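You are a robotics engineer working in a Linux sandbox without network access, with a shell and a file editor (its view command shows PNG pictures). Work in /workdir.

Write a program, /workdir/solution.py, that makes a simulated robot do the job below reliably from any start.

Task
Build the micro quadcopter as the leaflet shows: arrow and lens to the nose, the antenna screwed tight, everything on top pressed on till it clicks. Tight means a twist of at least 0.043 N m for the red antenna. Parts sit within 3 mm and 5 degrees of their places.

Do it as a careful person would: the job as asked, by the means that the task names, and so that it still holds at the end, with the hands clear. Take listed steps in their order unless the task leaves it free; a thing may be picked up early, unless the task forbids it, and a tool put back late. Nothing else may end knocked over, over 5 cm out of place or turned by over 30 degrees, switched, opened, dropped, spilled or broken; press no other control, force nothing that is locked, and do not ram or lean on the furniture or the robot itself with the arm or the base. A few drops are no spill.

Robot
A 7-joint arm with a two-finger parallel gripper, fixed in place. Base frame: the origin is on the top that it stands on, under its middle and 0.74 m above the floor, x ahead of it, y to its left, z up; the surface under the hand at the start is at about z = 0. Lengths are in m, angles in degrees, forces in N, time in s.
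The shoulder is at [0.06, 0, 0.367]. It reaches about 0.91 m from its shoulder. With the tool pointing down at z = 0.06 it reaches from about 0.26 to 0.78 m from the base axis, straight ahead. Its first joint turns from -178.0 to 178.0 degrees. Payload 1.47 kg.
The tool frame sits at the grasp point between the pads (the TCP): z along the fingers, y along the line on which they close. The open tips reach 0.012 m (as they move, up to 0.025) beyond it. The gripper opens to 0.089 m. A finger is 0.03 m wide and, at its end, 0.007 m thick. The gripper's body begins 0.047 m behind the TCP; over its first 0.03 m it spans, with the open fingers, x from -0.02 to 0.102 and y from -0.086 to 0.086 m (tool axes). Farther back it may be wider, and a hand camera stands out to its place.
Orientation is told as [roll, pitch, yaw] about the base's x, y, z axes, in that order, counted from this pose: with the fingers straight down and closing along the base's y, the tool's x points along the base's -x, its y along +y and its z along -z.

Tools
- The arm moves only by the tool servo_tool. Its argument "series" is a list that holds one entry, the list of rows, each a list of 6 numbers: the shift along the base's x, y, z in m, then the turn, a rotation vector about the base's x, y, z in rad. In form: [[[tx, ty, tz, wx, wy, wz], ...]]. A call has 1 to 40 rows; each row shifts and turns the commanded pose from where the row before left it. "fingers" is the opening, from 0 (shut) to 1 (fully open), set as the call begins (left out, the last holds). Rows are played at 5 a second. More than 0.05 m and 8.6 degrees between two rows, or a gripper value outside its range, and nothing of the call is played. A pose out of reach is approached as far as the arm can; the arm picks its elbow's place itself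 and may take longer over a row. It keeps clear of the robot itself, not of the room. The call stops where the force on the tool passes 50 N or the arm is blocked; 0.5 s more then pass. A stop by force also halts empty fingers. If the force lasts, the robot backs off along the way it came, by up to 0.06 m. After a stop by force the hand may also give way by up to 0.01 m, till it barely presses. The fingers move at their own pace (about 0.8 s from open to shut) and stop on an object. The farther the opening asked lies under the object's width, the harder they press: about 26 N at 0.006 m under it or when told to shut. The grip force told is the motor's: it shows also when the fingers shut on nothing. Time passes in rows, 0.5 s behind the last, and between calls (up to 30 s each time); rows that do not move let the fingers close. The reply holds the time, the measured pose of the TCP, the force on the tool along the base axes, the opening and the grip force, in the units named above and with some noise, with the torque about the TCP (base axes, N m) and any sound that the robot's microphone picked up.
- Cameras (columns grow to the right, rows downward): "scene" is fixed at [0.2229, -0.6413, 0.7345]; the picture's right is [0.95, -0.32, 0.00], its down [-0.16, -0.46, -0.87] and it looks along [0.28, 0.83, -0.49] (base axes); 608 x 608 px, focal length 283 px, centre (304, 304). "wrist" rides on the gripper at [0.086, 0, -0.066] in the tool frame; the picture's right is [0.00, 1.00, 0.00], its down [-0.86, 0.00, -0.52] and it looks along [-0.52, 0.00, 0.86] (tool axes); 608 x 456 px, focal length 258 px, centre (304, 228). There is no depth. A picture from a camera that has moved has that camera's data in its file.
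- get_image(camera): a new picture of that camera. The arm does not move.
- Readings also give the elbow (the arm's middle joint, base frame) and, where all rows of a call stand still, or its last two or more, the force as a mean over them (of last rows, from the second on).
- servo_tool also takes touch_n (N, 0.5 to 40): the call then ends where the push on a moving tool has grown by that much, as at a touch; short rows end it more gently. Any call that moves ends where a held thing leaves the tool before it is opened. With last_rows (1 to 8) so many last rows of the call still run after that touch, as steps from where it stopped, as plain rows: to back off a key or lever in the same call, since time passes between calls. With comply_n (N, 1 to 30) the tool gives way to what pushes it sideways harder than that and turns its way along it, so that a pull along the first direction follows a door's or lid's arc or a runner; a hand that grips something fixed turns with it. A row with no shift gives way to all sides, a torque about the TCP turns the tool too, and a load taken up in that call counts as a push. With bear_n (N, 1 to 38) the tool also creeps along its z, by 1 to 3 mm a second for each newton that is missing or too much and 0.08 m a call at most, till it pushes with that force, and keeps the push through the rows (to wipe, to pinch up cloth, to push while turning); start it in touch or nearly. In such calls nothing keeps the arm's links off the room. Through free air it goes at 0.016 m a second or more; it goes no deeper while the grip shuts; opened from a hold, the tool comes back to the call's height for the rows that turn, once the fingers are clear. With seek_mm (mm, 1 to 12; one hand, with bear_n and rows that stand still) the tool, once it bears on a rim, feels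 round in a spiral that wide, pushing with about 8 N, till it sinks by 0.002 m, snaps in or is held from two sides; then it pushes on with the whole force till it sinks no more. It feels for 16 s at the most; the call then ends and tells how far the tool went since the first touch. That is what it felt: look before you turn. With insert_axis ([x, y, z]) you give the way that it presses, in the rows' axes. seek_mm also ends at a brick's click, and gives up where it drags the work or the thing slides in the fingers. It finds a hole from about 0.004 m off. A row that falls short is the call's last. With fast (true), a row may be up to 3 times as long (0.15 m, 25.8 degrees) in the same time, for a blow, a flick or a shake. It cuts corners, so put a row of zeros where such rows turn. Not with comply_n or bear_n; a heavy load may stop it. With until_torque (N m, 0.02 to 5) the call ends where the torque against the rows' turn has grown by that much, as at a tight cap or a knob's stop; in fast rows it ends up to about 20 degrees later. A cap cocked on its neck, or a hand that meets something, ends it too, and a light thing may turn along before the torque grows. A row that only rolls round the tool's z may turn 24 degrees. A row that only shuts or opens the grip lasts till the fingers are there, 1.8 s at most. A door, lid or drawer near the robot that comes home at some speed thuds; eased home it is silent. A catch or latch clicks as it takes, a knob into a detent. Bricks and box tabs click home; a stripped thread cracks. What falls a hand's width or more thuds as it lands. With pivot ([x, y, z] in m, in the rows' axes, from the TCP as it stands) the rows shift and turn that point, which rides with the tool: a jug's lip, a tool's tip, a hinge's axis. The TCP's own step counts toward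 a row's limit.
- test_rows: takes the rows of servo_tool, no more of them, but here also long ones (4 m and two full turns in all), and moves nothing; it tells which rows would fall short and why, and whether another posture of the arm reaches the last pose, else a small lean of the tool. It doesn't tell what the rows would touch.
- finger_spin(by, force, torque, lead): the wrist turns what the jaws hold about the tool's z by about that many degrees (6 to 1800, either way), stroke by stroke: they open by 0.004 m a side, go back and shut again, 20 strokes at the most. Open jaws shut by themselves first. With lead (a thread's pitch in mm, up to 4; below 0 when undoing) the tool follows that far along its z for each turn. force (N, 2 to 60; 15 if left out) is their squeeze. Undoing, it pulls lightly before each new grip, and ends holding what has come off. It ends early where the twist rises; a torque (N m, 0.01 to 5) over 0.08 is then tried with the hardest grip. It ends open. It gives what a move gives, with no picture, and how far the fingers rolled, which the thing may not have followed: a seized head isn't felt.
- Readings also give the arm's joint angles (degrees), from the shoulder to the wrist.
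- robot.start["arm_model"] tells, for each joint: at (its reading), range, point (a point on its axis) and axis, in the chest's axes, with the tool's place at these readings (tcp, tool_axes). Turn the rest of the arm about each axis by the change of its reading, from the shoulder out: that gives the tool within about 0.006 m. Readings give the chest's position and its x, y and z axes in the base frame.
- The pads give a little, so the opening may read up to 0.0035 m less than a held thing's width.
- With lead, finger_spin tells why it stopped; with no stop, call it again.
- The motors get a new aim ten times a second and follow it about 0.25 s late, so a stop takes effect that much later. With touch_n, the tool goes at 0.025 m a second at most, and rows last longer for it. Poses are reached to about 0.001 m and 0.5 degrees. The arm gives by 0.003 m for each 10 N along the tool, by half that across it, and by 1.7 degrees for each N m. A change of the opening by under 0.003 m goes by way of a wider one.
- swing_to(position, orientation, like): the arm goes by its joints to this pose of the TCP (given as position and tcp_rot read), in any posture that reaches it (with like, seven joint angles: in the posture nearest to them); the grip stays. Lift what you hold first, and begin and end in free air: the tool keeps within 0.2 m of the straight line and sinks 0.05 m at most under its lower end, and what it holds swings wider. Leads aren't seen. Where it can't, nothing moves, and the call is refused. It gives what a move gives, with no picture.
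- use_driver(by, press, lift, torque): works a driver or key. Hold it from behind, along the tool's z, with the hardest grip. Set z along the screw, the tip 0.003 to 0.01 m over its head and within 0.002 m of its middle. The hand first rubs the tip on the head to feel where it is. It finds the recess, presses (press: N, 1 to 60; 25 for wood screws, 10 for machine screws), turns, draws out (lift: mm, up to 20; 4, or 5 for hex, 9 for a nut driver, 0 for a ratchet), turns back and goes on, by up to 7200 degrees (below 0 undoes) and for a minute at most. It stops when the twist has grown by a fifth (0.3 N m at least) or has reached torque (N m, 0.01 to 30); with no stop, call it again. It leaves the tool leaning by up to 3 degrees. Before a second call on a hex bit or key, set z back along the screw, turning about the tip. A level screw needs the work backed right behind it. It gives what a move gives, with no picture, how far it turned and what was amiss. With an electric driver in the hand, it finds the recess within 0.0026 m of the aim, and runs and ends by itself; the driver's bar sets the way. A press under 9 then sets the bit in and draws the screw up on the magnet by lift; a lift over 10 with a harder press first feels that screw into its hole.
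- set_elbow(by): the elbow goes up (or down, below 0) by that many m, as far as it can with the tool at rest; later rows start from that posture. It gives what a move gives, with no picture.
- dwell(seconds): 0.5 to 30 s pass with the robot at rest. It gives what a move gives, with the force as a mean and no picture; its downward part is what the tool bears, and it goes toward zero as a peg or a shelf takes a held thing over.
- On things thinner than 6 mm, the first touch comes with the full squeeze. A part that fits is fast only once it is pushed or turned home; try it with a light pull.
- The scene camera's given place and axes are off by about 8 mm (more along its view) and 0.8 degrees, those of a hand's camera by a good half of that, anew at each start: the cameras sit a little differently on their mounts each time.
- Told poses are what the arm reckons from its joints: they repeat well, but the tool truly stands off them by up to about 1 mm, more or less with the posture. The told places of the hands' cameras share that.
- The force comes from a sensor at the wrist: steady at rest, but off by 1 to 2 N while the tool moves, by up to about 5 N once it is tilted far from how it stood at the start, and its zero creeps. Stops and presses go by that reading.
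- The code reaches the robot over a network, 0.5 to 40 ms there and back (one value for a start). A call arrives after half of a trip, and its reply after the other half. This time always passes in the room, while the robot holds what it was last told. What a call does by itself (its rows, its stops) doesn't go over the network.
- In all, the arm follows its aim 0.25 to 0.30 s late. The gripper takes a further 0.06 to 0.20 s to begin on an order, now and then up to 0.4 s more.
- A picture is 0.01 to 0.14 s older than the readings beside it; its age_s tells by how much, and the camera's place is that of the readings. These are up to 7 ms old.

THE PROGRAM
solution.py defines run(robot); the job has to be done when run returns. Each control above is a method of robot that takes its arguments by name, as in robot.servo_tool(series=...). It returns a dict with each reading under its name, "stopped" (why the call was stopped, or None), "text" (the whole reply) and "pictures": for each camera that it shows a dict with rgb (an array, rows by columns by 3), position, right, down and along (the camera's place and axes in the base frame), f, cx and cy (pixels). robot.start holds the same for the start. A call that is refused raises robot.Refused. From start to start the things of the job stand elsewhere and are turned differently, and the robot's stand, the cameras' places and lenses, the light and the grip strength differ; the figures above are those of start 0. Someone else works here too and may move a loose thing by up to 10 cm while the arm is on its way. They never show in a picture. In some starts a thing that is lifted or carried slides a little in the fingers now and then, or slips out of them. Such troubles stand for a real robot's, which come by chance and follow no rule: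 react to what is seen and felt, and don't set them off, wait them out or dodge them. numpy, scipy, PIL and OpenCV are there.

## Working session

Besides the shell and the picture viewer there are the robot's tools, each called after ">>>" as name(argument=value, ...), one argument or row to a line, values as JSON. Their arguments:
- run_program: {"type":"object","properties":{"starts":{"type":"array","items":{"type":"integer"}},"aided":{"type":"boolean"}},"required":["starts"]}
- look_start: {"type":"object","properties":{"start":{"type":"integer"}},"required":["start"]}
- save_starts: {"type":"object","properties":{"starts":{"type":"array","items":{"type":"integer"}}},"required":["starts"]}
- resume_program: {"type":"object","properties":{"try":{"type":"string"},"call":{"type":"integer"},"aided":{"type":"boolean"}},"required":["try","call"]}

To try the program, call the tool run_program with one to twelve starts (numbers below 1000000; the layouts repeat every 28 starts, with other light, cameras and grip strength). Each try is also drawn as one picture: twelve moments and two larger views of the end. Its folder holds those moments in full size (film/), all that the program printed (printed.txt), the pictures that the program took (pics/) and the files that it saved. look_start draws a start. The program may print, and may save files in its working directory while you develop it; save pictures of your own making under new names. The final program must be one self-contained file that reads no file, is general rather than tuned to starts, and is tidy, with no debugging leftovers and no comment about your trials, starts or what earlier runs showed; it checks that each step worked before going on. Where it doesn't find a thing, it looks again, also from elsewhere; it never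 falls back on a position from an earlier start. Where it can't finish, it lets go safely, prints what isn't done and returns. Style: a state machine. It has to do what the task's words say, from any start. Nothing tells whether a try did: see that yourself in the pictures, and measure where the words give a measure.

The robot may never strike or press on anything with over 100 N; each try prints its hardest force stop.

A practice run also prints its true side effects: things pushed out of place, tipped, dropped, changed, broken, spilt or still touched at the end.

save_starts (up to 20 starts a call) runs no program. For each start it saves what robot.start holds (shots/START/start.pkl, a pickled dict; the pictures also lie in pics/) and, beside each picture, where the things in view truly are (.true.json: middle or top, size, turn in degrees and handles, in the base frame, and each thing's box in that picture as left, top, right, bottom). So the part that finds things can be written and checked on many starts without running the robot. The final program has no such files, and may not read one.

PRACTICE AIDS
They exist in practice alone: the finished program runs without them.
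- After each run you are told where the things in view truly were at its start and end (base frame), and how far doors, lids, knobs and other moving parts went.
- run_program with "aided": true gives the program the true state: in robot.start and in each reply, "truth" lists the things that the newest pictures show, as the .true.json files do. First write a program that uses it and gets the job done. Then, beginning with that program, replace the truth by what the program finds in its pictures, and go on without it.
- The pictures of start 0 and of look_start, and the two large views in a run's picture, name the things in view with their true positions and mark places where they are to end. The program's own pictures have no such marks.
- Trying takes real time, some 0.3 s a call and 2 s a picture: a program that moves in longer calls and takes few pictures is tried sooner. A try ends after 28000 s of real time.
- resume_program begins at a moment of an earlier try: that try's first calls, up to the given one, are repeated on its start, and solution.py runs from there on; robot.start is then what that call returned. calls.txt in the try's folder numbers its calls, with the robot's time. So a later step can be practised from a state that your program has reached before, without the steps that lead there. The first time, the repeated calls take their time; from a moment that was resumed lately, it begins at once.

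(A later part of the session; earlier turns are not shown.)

```bash
cd /workdir && ls && wc -l src/*.py && cat build.sh mk.sh tr.sh && ls runs | tail -30 && cat dev/exphead.py dev/e.py
```

```text
build.sh
dev
mk.sh
pics
runs
shots
solution.py
src
start0
tmp
tr.sh
  311 src/a_geometry.py
   63 src/b_models.py
  234 src/c_vision.py
   72 src/d_search.py
  129 src/e_arm.py
  105 src/f_parts.py
  258 src/g_room.py
  240 src/h_planner.py
  388 src/i_builder.py
 1800 total
#!/bin/sh
cd /workdir; cat src/[a-z]_*.py > dev/prog.py
#!/bin/sh
# traced development build
cd /workdir; ./build.sh; cat dev/prog.py dev/trace.py > solution.py; python -c "import solution"
#!/bin/sh
# tr.sh RUN from to : compact trace
grep -v 'image$' runs/$1*/trace.txt | sed -e 's/servo_tool //; s/stopped in row \([0-9]*\): the force on the tool changed by as much as was asked; the commanded pose now lies/touch r\1/; s/; the commanded pose is now the measured one//; s/ *{} */ /; s/, /,/g' -e "s/'//g" | awk -v a=$2 -v b=$3 '{ if (match($0,/#[0-9]+/)) n=substr($0,RSTART+1,RLENGTH-1)+0; if (n>=a && n<=b) print }' | cut -c1-${4:-200}
004_start0
005_start0
006_start0
007_start0
008_start17
008_start2
008_start21
008_start25
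009_start1
009_start10
009_start17
009_start19
009_start2
009_start25
009_start27
009_start4
010_start0
011_start0
012_start0
013_start0
014_start0
015_start1
015_start10
015_start13
015_start16
015_start21
015_start27
015_start6
015_start8
016_start6
def tools(robot):
    z0 = robot.start['position']
    def show(tag, r):
        print(tag, ((np.array(r['position']) - z0) * 1e3).round(1), r['force'], r['grip_width'], r.get('heard') or '', (r['stopped'] or '')[8:18]); return r
    def step(dz, n=1, still=0, **k):
        d = np.array([0, 0, dz]) if np.isscalar(dz) else np.array(dz)
        return show(f'{(d*1e3).round(1).tolist()}/{n} {k or ""}', robot.servo_tool(series=[[[*(d / n).tolist(), 0, 0, 0]] * n + [[0] * 6] * still], **k))
    return step
def run(robot):
    step = tools(robot)
    r = step(-.016, 11, touch_n=10)
    print(r['text'][-300:])
    step(-.012, 12, touch_n=25)
    for h in (.009, .014, .025):
        step(h, 4)
        step(-h + .004, 4, touch_n=3)
        r = step(-.012, 12, touch_n=12)
        if r.get('heard'): break
```

```bash
cd /workdir && cat src/i_builder.py
```

```text
# ----------------------------------------------------------------------------------- state machine

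NEAR, WIDE = .175, .33
TWIST, THREAD_MM = .058, .7
MOST_TRIES = 14
NUDGES = MM * np.array([(0, 0, 0), (0, 0, 0), (1, 0, 0), (-1, 0, 0), (0, 1, 0), (0, -1, 0), (2, 0, 0), (-2, 0, 0)])


class State(Enum):
    FIND_FRAME = auto()
    SURVEY = auto()
    CHOOSE = auto()
    INSPECT = auto()
    GRIP = auto()
    SEAT = auto()
    SCREW = auto()
    CHECK = auto()
    SET_DOWN = auto()
    FIND_FALLEN = auto()
    FINISH = auto()


class Slip(Setback):
    """The held part has left the fingers."""


class Builder:
    """Each state is the method of the same name, which returns the state to go to."""

    def __init__(self, robot):
        self.robot, self.arm, self.steps = robot, Arm(robot), leaflet_steps()
        self.room = self.item = self.plan = None
        self.hold = None      # the held part's pose in the tool's frame
        self.views = []       # the latest pictures of the part in hand
        self.failed = []      # the tool poses of grips that didn't work
        self.tries = self.surveys = 0
        self.sounds = []      # of catches taking hold and letting go
        self.clicked = False

    def run(self):
        state = State.FIND_FRAME
        while state is not State.FINISH and self.tries <= MOST_TRIES:
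            try:
                state = getattr(self, state.name.lower())()
            except (Setback, self.robot.Refused) as trouble:
                print(f'{state.name}: {trouble}')
                state = self.recover(trouble)
        self.finish()

    def recover(self, trouble):
        self.tries += 1
        if self.room is None:
            return State.FIND_FRAME
        if isinstance(trouble, Slip):
            return State.FIND_FALLEN
        return State.CHOOSE if self.hold is None else State.SET_DOWN

    @property
    def remaining(self):
        return self.steps[len(self.room.built) if self.room else 0:]

    @property
    def step(self):
        return self.remaining[0]

    def needed(self, kind):
        return sum(step.kind is kind for step in self.remaining)

    def planner(self):
        return Planner(self.arm, self.room, self.item)

    # moves

    def move(self, poses, stride=.04, **options):
        """Follows the poses and returns why that was stopped, if it was. Notices a part that slips out."""
        stopped = self.arm.follow(poses, stride, **options)
        self.sounds += re.findall('snap|pop', str(self.arm.reading.get('heard')))
        if self.hold is not None and ('left the tool' in str(stopped) or self.arm.opening < self.plan.width - .006):
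            self.item.pose, self.hold = self.arm.tool @ self.hold, None
            raise Slip(f'the {self.item.kind.name} slipped out of the fingers')
        return stopped

    def travel(self, goals, opening=None):
        """Goes to the first of the goals to which there is a clear way."""
        handled = self.item if self.hold is not None else None
        planner = Planner(self.arm, self.room, handled)
        options = {} if opening is None else {'fingers': opening / FULL_OPENING}
        for goal in islice(goals, 6):
            way = planner.route(goal, max(opening or 0, self.arm.opening), self.hold)
            if way:
                if self.move(way, **options):
                    self.move([shift(.03 * Z) @ self.arm.tool], .01, touch_n=10)
                    raise Setback('the arm was stopped on its way')
                return
        self.move([shift(.02 * Z) @ self.arm.tool], .01, touch_n=5)
        raise Setback('no clear way')

    def arrive(self, goal, stride, touch):
        """Goes straight to goal, feeling its way; returns how far short of it the tool came to rest."""
        for _ in range(2):
            if self.move([goal], stride, touch_n=touch) or apart(self.arm.tool, goal)[0] < 1.2 * MM:
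                break
        return apart(self.arm.tool, goal)[0]

    def let_go(self, opening, way):
        self.item.pose, self.hold = self.arm.tool @ self.hold, None
        self.arm.set_opening(opening)
        self.move([shift(way) @ self.arm.tool], .01)

    # looking

    def look_at(self, target, distance, earlier=()):
        self.travel(self.planner().viewpoints(target, distance, earlier), FULL_OPENING)
        return self.arm.look()

    def look_around(self, target, distance, count):
        views = []
        for _ in range(count):
            views.append(self.look_at(target, distance, views))
        return views

    def look_over(self):
        """Pictures of the whole work place, taken from other places each time."""
        self.item, views = None, []
        shifts = [(0, -.07, .05), (.07, .05, -.11), (-.06, -.14, 0)]
        along, *across = shifts[self.surveys % len(shifts)]
        self.surveys += 1
        for k, x in enumerate(np.linspace(-.28, .28, 5) + along):
            target = origin(self.room.jig @ shift((x, across[k % 2], -.01)))
            with suppress(Setback):
                views.append(self.look_at(target, WIDE, views[-1:] if self.surveys > 1 else ()))
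        return views

    def discover(self, views):
        for kind in dict.fromkeys(step.kind for step in self.remaining):
            self.room.discover(kind, self.needed(kind), views)

    def measure_hold(self, view):
        """Fits the held part in the picture; returns how far it has moved in the fingers, and turned."""
        shape, sights = self.item.kind.shape, [Sight(view, in_hand=True)]
        hold, score = polish(shape, sights, self.hold, (.0006, .0006, .0006, .02, .1, .1), (4, 3, 2, 1.5))
        if score < MATCH + .1 or apart(self.hold, hold)[0] > .002:
            slides = shift(grid([-.006, 0, .006], [0], [-.006, 0, .006, .012]))[:, None] @ turn(Y, [-25, 0, 25])
            poses = refine(shape, sights, slides.reshape(-1, 4, 4) @ self.hold, (12, 8, 5, 3), IN_HAND)
            poses = distinct(poses, agreement(shape, sights, poses), 3, 5)
            other, better = max((polish(shape, sights, p, IN_HAND) for p in poses), key=lambda fit: fit[1])
            if better > score + .03:
                hold, score = other, better
        if score < MATCH - .1:
            raise Setback(f'the {self.item.kind.name} is not in the fingers as it should be')
        change, self.hold = apart(self.hold, hold), hold
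        return change

    def measure_frame(self, view):
        room = self.room
        hiding = room.bodies()[1:len(room.built) + 1] + [(self.item.kind.shape, view.tool @ self.hold)]
        frame, score = polish(room.frame_shape, [Sight(view, hiding=hiding)], room.frame,
                              (.001, .001, .0002, .0003, .0003, .01), (4, 2.5, 1.5, 1.5))
        if score > MATCH - .15:
            room.frame = shift((NEST_TOP - frame[2, 3]) * Z) @ frame

    # states

    def find_frame(self):
        pictures = self.robot.start['pictures']
        if self.tries:
            side = turn(Z, [45, -45, 0, 90, -90][self.tries % 5])
            self.arm.swing(side @ shift((.5, 0, .42)) @ turn(Z, 180) @ FINGERS_DOWN)
            pictures = {name: self.robot.get_image(camera=name)['pictures'][name] for name in pictures}
        room = Room(find_board([View(p, camera_pose(p), 0, np.eye(4)) for p in pictures.values()]))
        centre = origin(room.frame)
        self.arm.set_opening(FULL_OPENING)
        self.arm.swing(shift([*centre[:2], .34]) @ turn(Z, azimuth(centre) + 180) @ FINGERS_DOWN)
        self.arm.balance_white(room.frame)
        top = self.arm.look()
        if room.find_frame(top) < MATCH - .1:
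            raise Setback('the frame is not in the picture')
        self.room = room
        try:
            wide = [top] + self.look_over()
            room.find_leaflet(wide)
            near = self.look_around(origin(room.frame) + .01 * Z, NEAR + .01, 3)
            sights = [Sight(view) for view in near + wide if view.shows(origin(room.frame)[None])[0]]
            room.frame, self.arm.mount = calibrate(room.frame_shape, sights, room.frame)
            if agreement(room.frame_shape, sights, room.frame[None], exact=True)[0] < MATCH - .05:
                raise Setback('the pictures of the frame disagree')
        except Setback:
            self.room, self.arm.mount = None, self.arm.told_mount
            raise
        for view in wide:
            view.mount = self.arm.mount
        room.jig, self.tries = room.frame, 0
        room.find_leaflet(wide)
        self.discover(wide + near[:1])
        return State.CHOOSE

    def survey(self):
        self.tries += 2
        if self.surveys % 3 == 0:
            self.room.dismissed.clear()
        self.discover(self.look_over())
        return State.CHOOSE

    def choose(self):
        if not self.remaining:
            return State.FINISH
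        items = ([item for item in self.room.loose if self.room.on_build(item.centre[None])[0]]
                 or [item for item in self.room.loose if item.kind is self.step.kind])
        self.item = max(items, key=lambda item: item.score - item.trouble, default=None)
        return State.INSPECT if items else State.SURVEY

    def inspect(self):
        room, item = self.room, self.item
        self.views = self.look_around(item.centre, NEAR, 2)
        fits = room.identify(item.kind, room.sights(self.views, item.centre, item), item.centre)
        if fits[0][1] > MATCH / 2 and item.kind.in_doubt(fits):
            self.views.append(self.look_at(item.centre, NEAR, self.views))
            fits = room.identify(item.kind, room.sights(self.views, item.centre, item), item.centre)
        found = fits[0][1] > MATCH
        if found:
            (item.pose, item.score), item.near = fits[0], True
        else:
            room.dismiss(item)
        for kind in room.refresh(self.views, item) | (set() if found else {item.kind}):
            room.discover(kind, self.needed(kind), self.views)
        if not found:
            raise Setback(f'the {item.kind.name} is not where it was seen')
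        return State.GRIP

    def grip(self):
        room, item = self.room, self.item
        self.plan = plan = self.planner().grip_for(self.step if item.kind is self.step.kind else None, self.failed)
        if plan is None:
            return self.make_room()
        self.failed.append(item.pose @ plan.tool)
        item.trouble += .2
        self.arm.set_opening(plan.opening)
        self.travel([shift(plan.way) @ item.pose @ plan.tool])
        if not room.confirm(item, self.arm.look(), self.views):
            self.failed.pop()
            raise Setback(f'the {item.kind.name} has been moved')
        tool = item.pose @ plan.tool
        if self.arm.objection([tool]):
            raise Setback(f'the arm does not reach the {item.kind.name}')
        short = self.arrive(tool, .005, 4)
        if short < .003:
            self.arm.set_opening(0)
        if short >= .003 or abs(self.arm.opening - plan.width) > .0035:
            self.arm.set_opening(plan.opening)
            self.move([shift(plan.way) @ tool], .01)
            raise Setback(f'the fingers missed the {item.kind.name}')
        self.failed.pop()
        hold = inverse(self.arm.tool) @ item.pose
        self.hold = shift(-origin(hold @ plan.tool)[1] * Y) @ hold
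        self.move([shift(plan.way) @ tool], .01)
        self.measure_hold(self.arm.look())
        return State.SEAT if plan.direct else State.SET_DOWN

    def make_room(self):
        """Turns to the loose part that lies nearest to one that can't be gripped."""
        blocked = self.item
        blocked.trouble += .2
        others = [item for item in self.room.loose if item is not blocked]
        self.item = min(others, key=lambda item: norm(item.centre - blocked.centre), default=None)
        if self.item is None or norm(self.item.centre - blocked.centre) > .09 or blocked.kind is not self.step.kind:
            raise Setback(f'there is no grip on the {blocked.kind.name}')
        self.tries += 1
        return State.INSPECT

    def seat(self):
        kind, width = self.step.kind, self.plan.width
        choice = self.planner().seat_for(self.step, inverse(self.hold), width, -1.5 * MM)
        if choice is None:
            raise Setback(f'the {kind.name} cannot go to its seat as it is held')
        seat, way = choice

        def above(height):
            return shift(height * Z) @ self.room.frame @ seat @ inverse(self.hold)

        def height():
            return (self.arm.tool @ self.hold)[2, 3] - (self.room.frame @ seat)[2, 3]

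        self.travel([above(kind.lead + .012)])
        for nudge in NUDGES:
            view = self.arm.look()
            moved, turned = self.measure_hold(view)
            if moved > .003 or turned > 6:
                self.tries += 1
                return State.SEAT
            self.measure_frame(view)
            nudge = shift(self.arm.tool[:3, :3] @ nudge * (1, 1, 0))
            self.arrive(nudge @ above(kind.lead + .002), .004, 3)
            if kind.name == 'antenna':
                self.move([nudge @ above(-.001)], .001, touch_n=3)
                if height() < kind.lead - 1.5 * MM:
                    return State.SCREW
            else:
                self.sounds = []
                self.move([nudge @ above(-.008)], .0015, touch_n=10)
                if not self.sounds and height() < .004:
                    self.move([shift(-.012 * Z) @ self.arm.tool], .001, touch_n=22)
                self.clicked = self.sounds[-1:] == ['snap']
                if self.sounds[-1:] == ['pop']:
                    self.sounds = []
                    self.move([above(.0055)], .002)
                    self.arm.look()
                    self.move([above(-.008)], .0015, touch_n=10)
                    self.clicked = self.sounds[-1:] != ['pop']
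                if self.clicked or height() < .0015:
                    self.let_go(width + RELEASE, way)
                    return State.CHECK
            self.move([shift((kind.lead + .012 - height()) * Z) @ self.arm.tool], .006)
        raise Setback(f'the {kind.name} does not go onto its seat')

    def screw(self):
        stud = origin(self.room.frame @ self.step.seat)
        grip_height = self.arm.tool[2, 3]
        self.hold = None
        tight = 0
        for degrees in (180, 720, 720, 360, 360, 360, 360):
            stopped = self.arm.spin(degrees, torque=TWIST, lead=THREAD_MM, force=15)
            tight = tight + 1 if 'twist' in str(stopped) else 0
            if tight == 2:
                break
            self.move([shift([*stud[:2], grip_height]) @ turn(Z, yaw(self.arm.tool)) @ FINGERS_DOWN], .002, touch_n=3)
        self.move([shift(STANDOFF * Z) @ self.arm.tool], .01)
        self.item.pose, self.clicked = self.room.frame @ self.step.seat, tight == 2
        return State.CHECK

    def check(self):
        room, item, step = self.room, self.item, self.step
        item.pose = room.frame @ min(step.seats, key=lambda seat: apart(room.frame @ seat, item.pose)[1])
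        seated = room.on_seat(item, [self.arm.look()], self.clicked)
        if not seated:
            self.views = self.look_around(item.centre, NEAR, 2)
            seated = room.on_seat(item, self.views, self.clicked)
        if not seated or (step.kind.name == 'antenna' and not self.clicked):
            raise Setback(f'the {step.kind.name} is not fast on its seat')
        room.loose.remove(item)
        room.built.append(step)
        self.item, self.failed, self.tries = None, [], 0
        return State.CHOOSE

    def set_down(self):
        self.tries += 1
        for _ in range(3):
            tool, way = self.planner().rest_for(inverse(self.hold), self.plan.width)
            self.travel([shift(.025 * Z) @ tool])
            moved = turned = 0
            with suppress(Setback):
                moved, turned = self.measure_hold(self.arm.look())
            if moved < 1.5 * MM and turned < 1.5:
                break
        if self.arrive(shift(.003 * Z) @ tool, .004, 3) < .001:
            self.move([shift(-.001 * Z) @ tool], .001, touch_n=2)
        self.let_go(self.plan.width + 2 * RELEASE, way)
        self.item.near, self.failed = False, []
        return State.INSPECT if self.item.kind is self.step.kind else State.CHOOSE

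    def find_fallen(self):
        below = self.item.centre
        below[2] = self.room.ground_height(below) + .01
        self.room.loose.remove(self.item)
        self.item, self.failed = None, []
        self.move([shift(.03 * Z) @ self.arm.tool], .01, touch_n=5)
        self.discover(self.look_around(below, (NEAR + WIDE) / 2, 2))
        return State.CHOOSE

    def finish(self):
        if self.hold is not None:
            with suppress(Setback, self.robot.Refused):
                self.set_down()
        if self.hold is not None:
            with suppress(Setback):
                self.move([shift(-self.arm.tool[2, 3] * Z) @ self.arm.tool], .003, touch_n=3)
                self.let_go(self.plan.width + RELEASE, STANDOFF * Z)
        if self.room:
            with suppress(Setback, self.robot.Refused):
                self.item = None
                self.travel(self.planner().viewpoints(origin(self.room.frame), WIDE, ()))
        names = ', '.join(step.kind.name for step in self.remaining)
        print(f'Not done: {names}.' if names else 'The quadcopter is built.')


def run(robot):
    Builder(robot).run()
```

```bash
cd /workdir && cat src/a_geometry.py src/b_models.py
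```

```text
"""Builds the micro quadcopter.

The wrist camera finds the frame and the parts by fitting solid models to its pictures. A planner
picks grips that clear the surroundings, and sets a part down to grip it anew where no single grip
takes it to its seat. A state machine takes the parts in the leaflet's order and checks every step.

Poses are 4x4 matrices. Lengths are in m and angles in degrees; only the models are drawn in mm.
"""
import re
from contextlib import suppress
from dataclasses import dataclass, field, replace
from enum import Enum, auto
from functools import cached_property, lru_cache, partial
from itertools import chain, islice

import cv2
import numpy as np
from scipy.spatial import ConvexHull, KDTree
from scipy.spatial.transform import Rotation

cv2.setNumThreads(1)


# ---------------------------------------------------------------------------------------- geometry

MM = 0.001
X, Y, Z = np.eye(3)
norm = np.linalg.norm


def unit(v):
    v = np.asarray(v, float)
    return v / np.maximum(norm(v, axis=-1, keepdims=True), 1e-12)


def pose(rotation=np.eye(3), position=(0, 0, 0)):
    rotation, position = np.asarray(rotation), np.asarray(position)
    result = np.zeros(np.broadcast_shapes(rotation.shape[:-2], position.shape[:-1]) + (4, 4))
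    result[..., :3, :3], result[..., :3, 3], result[..., 3, 3] = rotation, position, 1
    return result


def shift(offset):
    return pose(position=offset)


def turn(axis, degrees):
    return pose(Rotation.from_rotvec(np.multiply.outer(np.radians(degrees), axis)).as_matrix())


def inverse(p):
    return np.linalg.inv(p)


def transform(p, points):
    return np.asarray(points) @ np.swapaxes(p[..., :3, :3], -1, -2) + p[..., None, :3, 3]


def origin(p):
    return p[..., :3, 3]


def difference(a, b):
    """The shift and the rotation vector (rad) that take pose a to pose b."""
    spin = Rotation.from_matrix(b[..., :3, :3] @ np.swapaxes(a[..., :3, :3], -1, -2))
    return np.concatenate([origin(b) - origin(a), spin.as_rotvec()], axis=-1)


def advance(p, step):
    """Undoes difference()."""
    spin = Rotation.from_rotvec(step[..., 3:]).as_matrix()
    return pose(spin @ p[..., :3, :3], origin(p) + step[..., :3])


def apart(a, b):
    step = difference(a, b)
    return norm(step[..., :3], axis=-1), np.degrees(norm(step[..., 3:], axis=-1))


def angle_between(a, b):
    return np.degrees(np.arccos(np.clip((unit(a) * unit(b)).sum(-1), -1, 1)))


def align(a, b):
    """The smallest rotation that takes direction a to direction b."""
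    axis = np.cross(a, b)
    if norm(axis) < 1e-9:
        axis = np.cross(a, [0.6, 0.8, 0] if abs(a[2]) > 0.5 else Z)
    return turn(unit(axis), angle_between(a, b))


def directions(count):
    """Unit vectors spread evenly over the sphere."""
    k = np.arange(count)
    height = 1 - (2 * k + 1) / count
    ring, around = np.sqrt(1 - height ** 2), k * np.pi * (3 - np.sqrt(5))
    return np.c_[ring * np.cos(around), ring * np.sin(around), height]


def grid(*axes):
    return np.stack(np.meshgrid(*axes, indexing='ij'), -1).reshape(-1, len(axes))


def ramp(value, low, high):
    return np.clip((value - low) / (high - low), 0, 1)


def box_distance(points, low, high):
    """Signed distance from points to an axis-parallel box."""
    beyond = np.maximum(np.asarray(low) - points, points - np.asarray(high))
    return norm(np.maximum(beyond, 0), axis=-1) + np.minimum(beyond.max(-1), 0)


# ----------------------------------------------------------------------------------------- colours

CHROMA = {'yellow': (.54, .54), 'orange': (.69, .24), 'red': (.69, 0), 'purple': (0, -.35),
          'blue': (-.36, -.29), 'green': (-.44, .34), 'circuit': (-.13, .19), 'white': (.05, .04),
          'board': (-.14, 0), 'wood': (.29, .19)}
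COLOURS = [*CHROMA, 'black', 'label']
NOTHING = -1


@lru_cache
def colour_table():
    """For each colour and each coarse RGB value, how far that value is of this colour (0 to 1)."""
    rgb = grid(*[np.arange(2, 256, 4, dtype=np.float32)] * 3)
    red, green, blue = rgb.T
    level = rgb.max(1)
    chroma = np.c_[red - (green + blue) / 2, .866 * (green - blue)] / (level[:, None] + 10)
    table = []
    for name, own in CHROMA.items():
        share = np.ones(len(rgb))
        for rival, other in CHROMA.items():
            if rival != name and (name, rival) not in (('green', 'circuit'), ('blue', 'board')):
                way = np.subtract(own, other)
                share = np.minimum(share, (chroma - other) @ way / (way @ way))
        if name == 'blue':
            share = np.minimum(share, -chroma[:, 1] / .26)
        table.append(ramp(share, .1, .7) * (ramp(level, 35, 65) if name == 'white' else 1))
    return np.array(table + [ramp(level, 85, 50), ramp(chroma[:, 1], -.13, -.04)], np.float32)


def likeness(rgb, colour):
    index = np.clip(rgb, 0, 255).astype(np.int32) >> 2
    return colour_table()[colour, (index[..., 0] << 12) + (index[..., 1] << 6) + index[..., 2]]


# ------------------------------------------------------------------------------------------ solids

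def prism(outline, z0, z1):
    return np.array([(x, y, z) for z in (z0, z1) for x, y in outline], float)


def box(x0, x1, y0, y1, z0, z1):
    return prism([(x0, y0), (x1, y0), (x1, y1), (x0, y1)], z0, z1)


def circle(radius, sides):
    around = np.arange(sides) * 2 * np.pi / sides
    return np.c_[np.cos(around), np.sin(around)] * radius * 2 / (1 + np.cos(np.pi / sides))


def lathe(profile, at=(0, 0), sides=16):
    return np.array([(x, y, z) for radius, z in profile for x, y in circle(radius, sides) + at])


def cylinder(radius, z0, z1, at=(0, 0), sides=16):
    return lathe([(radius, z0), (radius, z1)], at, sides)


def tube(inner, outer, z0, z1, sides):
    a, b = circle(inner, sides), circle(outer, sides)
    return [prism([a[k - 1], a[k], b[k - 1], b[k]], z0, z1) for k in range(sides)]


def plate(half_x, half_y, corner, z0, z1):
    centres = grid([corner - half_x, half_x - corner], [corner - half_y, half_y - corner])
    return prism([c + p for c in centres for p in circle(corner, 12)], z0, z1)


def bevelled(half_x, half_y, height, bevel):
    return np.vstack([box(i - half_x, half_x - i, j - half_y, half_y - j, k, height - k)
                      for i, j, k in bevel * (1 - np.eye(3))])


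def mirrored(solid, axis=X):
    return [solid, solid * (1 - 2 * axis)]


def painted(colour, *solids):
    return [(colour, solid) for solid in solids]


class Shape:
    """A body made of coloured convex solids, each given by its corners in mm."""
    SIGHTS = directions(150)
    SKETCH = 64

    def __init__(self, solids):
        self.colours = np.array([COLOURS.index(colour) for colour, _ in solids] + [NOTHING])
        self.hulls = [ConvexHull(corners * MM) for _, corners in solids]
        self.corners = np.vstack([hull.points[hull.vertices] for hull in self.hulls])
        self.middle = (self.corners.min(0) + self.corners.max(0)) / 2
        self.radius = norm(self.corners - self.middle, axis=1).max()
        faces = [hull.equations[np.unique(hull.equations.round(6), axis=0, return_index=True)[1]]
                 for hull in self.hulls]
        self.planes = np.vstack(faces).astype(np.float32)
        self.first_plane = np.cumsum([0] + [len(f) for f in faces[:-1]])
        self.sketches = {}

    def distance(self, points):
        """A lower bound of each point's distance from the body, below zero inside it."""
        heights = self.planes[:, :3] @ points.T.astype(np.float32) + self.planes[:, 3:]
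        return np.maximum.reduceat(heights, self.first_plane).min(0)

    def cast(self, eye, rays):
        """The solid that each ray meets first (-1 for none), and after how many ray lengths."""
        slope = rays.astype(np.float32) @ self.planes[:, :3].T
        height = (self.planes[:, :3] @ eye + self.planes[:, 3]).astype(np.float32)
        reach = -height / np.where(slope == 0, 1e-12, slope)
        enter = np.maximum.reduceat(np.where(slope < 0, reach, -1), self.first_plane, axis=1)
        leave = np.minimum.reduceat(np.where(slope < 0, np.inf, reach), self.first_plane, axis=1)
        enter = np.where((enter < leave) & (enter > 0), enter, np.inf)
        depth = enter.min(1)
        return np.where(np.isfinite(depth), enter.argmin(1), -1), depth

    @cached_property
    def edges(self):
        """Points along all edges, shuffled: place, direction, both face normals and the solid."""
        rows, chance = [], np.random.default_rng(0)
        for index, hull in enumerate(self.hulls):
            face, corner = np.nonzero(hull.neighbors > np.arange(len(hull.simplices))[:, None])
            a, b = (hull.points[hull.simplices[face, (corner + k) % 3]] for k in (1, 2))
            left, right = hull.equations[face, :3], hull.equations[hull.neighbors[face, corner], :3]
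            count = (norm(b - a, axis=1) / MM + chance.random(len(a))).astype(int)
            count[(left * right).sum(1) > .9999] = 0
            k = np.repeat(np.arange(len(a)), count)
            along = (np.arange(len(k)) - (np.cumsum(count) - count)[k] + .5) / count[k]
            rows.append(np.c_[a[k] + along[:, None] * (b - a)[k], unit(b - a)[k], left[k], right[k],
                              np.full(len(k), index)])
        rows = chance.permutation(np.vstack(rows))
        return (*np.split(rows[:, :12], 4, axis=1), rows[:, 12].astype(int))

    @cached_property
    def surface(self):
        """Points on the outer faces, shuffled: place, normal and the solid."""
        rows, chance = [], np.random.default_rng(0)
        for index, hull in enumerate(self.hulls):
            a, b, c = np.swapaxes(hull.points[hull.simplices], 0, 1)
            area = norm(np.cross(b - a, c - a), axis=1)
            k = chance.choice(len(a), int(hull.area / (1.5 * MM) ** 2) + 1, p=area / area.sum())
            u, v = np.sort(chance.random((2, len(k), 1)), axis=0)
            rows.append(np.c_[a[k] * u + b[k] * (v - u) + c[k] * (1 - v), hull.equations[k, :3],
                              np.full(len(k), index)])
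        rows = chance.permutation(np.vstack(rows))
        rows = rows[self.distance(rows[:, :3] + rows[:, 3:6] * .05 * MM) > 0]
        return rows[:, :3], rows[:, 3:6], rows[:, 6].astype(int)

    @cached_property
    def cloud(self):
        """Points that cover the body about 2.5 mm apart, to test it against other bodies."""
        points = np.vstack([self.corners, self.edges[0], self.surface[0]])
        return points[np.unique((points / (2.5 * MM)).round(), axis=0, return_index=True)[1]]

    def patch(self, colour):
        place, _, solid = self.surface
        return place[self.colours[solid] == COLOURS.index(colour)]

    def balanced(self, solids, count):
        """Picks among points on the given solids so that small patches of colour are not lost."""
        colours = self.colours[solids]
        rank = np.zeros(len(colours))
        for colour in np.unique(colours):
            total = (colours == colour).sum()
            rank[colours == colour] = np.arange(total) / np.sqrt(total)
        return np.argsort(rank)[:count]

    def outline(self, eye, count):
        """Edges seen from eye. A row: place, normal across the sight, colours inside and outside."""
        place, direction, left, right, solid = self.edges
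        rays = place - eye
        facing = ((left * rays).sum(1) < 0).astype(int) + ((right * rays).sum(1) < 0)
        crease = (facing == 2) & ((left * right).sum(1) < .3)
        k = np.nonzero(((facing == 1) | crease) & (abs((direction * unit(rays)).sum(1)) < .95))[0]
        k = k[self.balanced(solid[k], 3 * count)]
        normal = unit(np.cross(direction[k], rays[k]))
        normal *= np.where((normal * (left[k] + right[k])).sum(1) < 0, -1, 1)[:, None]
        probes = rays[k] + np.multiply.outer([-.15 * MM, -.7 * MM, .7 * MM], normal)
        hit, depth = (a.reshape(3, -1) for a in self.cast(eye, probes.reshape(-1, 3)))
        inside, outside = self.colours[solid[k]], self.colours[hit[2]]
        stepped = (depth[2] - 1) * norm(rays[k], axis=1) > 3 * MM
        shown = np.where(crease[k], hit[2] == solid[k], (inside != outside) | stepped)
        shown &= (hit[0] == solid[k]) & (self.colours[hit[1]] == inside)
        return np.c_[place[k], normal, inside, outside][shown][:count]

    def patches(self, eye, count):
        """Surface seen from eye. A row: place and colour."""
        place, normal, solid = self.surface
        k = np.nonzero((normal * unit(eye - place)).sum(1) > np.modf(place.sum(1) * 1e5)[0] ** 2)[0]
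        k = k[self.balanced(solid[k], 2 * count)]
        k = k[self.cast(eye, place[k] - eye)[0] == solid[k]][:count]
        return np.c_[place[k], self.colours[solid[k]]]

    def sketch(self, eyes):
        """Outlines and patches for many eyes at once, from the nearest of a fixed set of sights."""
        nearest = ((eyes - self.middle) @ self.SIGHTS.T).argmax(1)
        for k in set(nearest) - set(self.sketches):
            eye = self.middle + .18 * self.SIGHTS[k]
            self.sketches[k] = [np.resize(rows, (self.SKETCH, rows.shape[1])).astype(np.float32)
                                for rows in (self.outline(eye, self.SKETCH), self.patches(eye, self.SKETCH))]
        return [np.array(rows) for rows in zip(*[self.sketches[k] for k in nearest])]


# ------------------------------------------------------------------------------------------ models
# A part's origin is the middle of its underside. The frame's nose is at -y, its tail at +y.

MOTORS = grid([-50, 50], [-42, 42])


def frame_shape(zp=11.1, tp=2.5, zg=17.4, zm=25.3, bx=17.9, by=30.4, tx=11.9, ty=58, cx=11.1, cl=10.2, cy=-46.4, cw=1.2, cz=15.8, aw=3.7, ax=8, ay=12.2, rp=10.3, rm=6.7, sy=47, sr=3, sz=22.1, hr=3.9, hz=17.5, rs=1.2, zs=32.2):
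    solids = painted('black', plate(bx, by, 5, zp - tp, zp), plate(tx, ty, 4, zp - tp, zp))
    for motor in MOTORS:
        root = np.sign(motor) * (ax, ay)
        side = unit(motor - root)[::-1] * (aw, -aw)
        arm = prism([root + side, root - side, motor - side, motor + side], zp - tp, zp)
        solids += painted('black', arm, cylinder(rp, zp - tp, zp, motor), cylinder(rm, 0, zg, motor))
        solids += painted('yellow', cylinder(rm, zg, zm, motor))
        solids += painted('white', cylinder(rs, zm, zs, motor, 6),
                          cylinder(.8, zp, 20.6, np.sign(motor) * 12.75, 6))
    walls = mirrored(box(cx - cw, cx, -cl, cl, zp, cz)) + mirrored(box(-cx, cx, cl - cw, cl, zp, cz), Y)
    solids += painted('red', *[wall + cy * Y for wall in walls])
    solids += painted('white', *mirrored(cylinder(2, zp, 24, (0, 24.5), 8), Y))
    solids += painted('yellow', cylinder(sr, hz, sz, (0, sy), 12), cylinder(hr, zp, hz, (0, sy), 12))
    return solids


def controller_shape(h=16.3, z0=3, z1=5, g=12.8, gr=3, gz=7.3, c=7.9, cz=13.6, tb=6.5, ty=5.3, ta=7.5, k0=11.6, k1=15.8, ky=3.8, kz=7.9):
    grommets = [cylinder(gr, 0, gz, at, 12) for at in grid([-g, g], [-g, g])]
    arrow = prism([(-tb, ty), (tb, ty), (0, -ta)], cz, cz + .2)
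    return (painted('circuit', plate(h, h, 3, z0, z1)) + painted('blue', *grommets)
            + painted('black', box(-c, c, -c, c, z1, cz))
            + painted('white', arrow, *mirrored(box(k0, k1, -ky, ky, z1, kz))))


def camera_shape(h=9.3, hy=8.3, z=19.2, b=0.7, r=5.4, l=18.2, lz=12.3):
    lens = cylinder(r, -l, -hy, (0, lz))[:, [0, 2, 1]]
    return painted('blue', bevelled(h, hy, z, b)) + painted('black', lens)


def cover_shape(hx=19.2, hy=20.5, z0=17.8, z1=19.5, tx=10.9, ty=31.4, s0=17.8, sy=19.8, sz=4.1, r=4.4, py=24.6, r0=9.2, r1=10.9, ry=20, rz=25.2, e0=29.8, e1=31.4, ex=5.7, ez=23.2):
    return painted('yellow', box(-hx, hx, -hy, hy, z0, z1), box(-tx, tx, -ty, ty, z0, z1),
                   *mirrored(box(s0, hx, -sy, sy, sz, z0)), *mirrored(box(r0, r1, -ry, ry, z1, rz)),
                   *mirrored(cylinder(r, 0, z0, (0, py), 12), Y), *mirrored(box(-ex, ex, e0, e1, z1, ez), Y))


def battery_shape(hx=8.3, hy=28.6, z=19.2, b=1.3, lx=5.4, l0=-13, l1=22.8):
    return painted('purple', bevelled(hx, hy, z, b)) + painted('label', box(-lx, lx, l0, l1, z, z + .1))


def antenna_shape(r=8.7, z0=41.1, z1=59.2, b=0.9, sr=1.6, nr=5, nz=8.5, cr=3.6, cz=11):
    return (painted('red', lathe([(r - b, z0), (r, z0 + b), (r, z1 - b), (r - b, z1)]))
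            + painted('black', cylinder(sr, cz, z0, sides=8))
            + painted('yellow', cylinder(nr, 0, nz, sides=12), cylinder(cr, nz, cz, sides=12)))


def duct_shape(r1=29, r0=26.8, z=21.8, h0=7.8, h1=10.6, hz=5.8, sw=1.3, sz=2.4):
    spokes = transform(turn(Z, [0, 120, 240]), box(-sw, sw, h1 - .5, r0 + .5, 0, sz))
    return painted('white', *tube(r0, r1, 0, z, 24), *tube(h0, h1, 0, hz, 12), *spokes)


def propeller_shape(colour='orange', hand=1, r=5.7, z=12.5, z1=11.2, r1=3.9, bc=15, bl=9.6, bw=4.8, bz=3.6, pitch=23):
    blade = transform(turn(X, hand * pitch), prism(circle(1, 16) * (bl, bw), -.3, .3)) + (bc, 0, bz)
    return (painted(colour, lathe([(r, 0), (r, z1), (r1, z)]), blade, blade * (-1, -1, 1))
            + painted('black', cylinder(1.8, -.1, 0, sides=8)))
```

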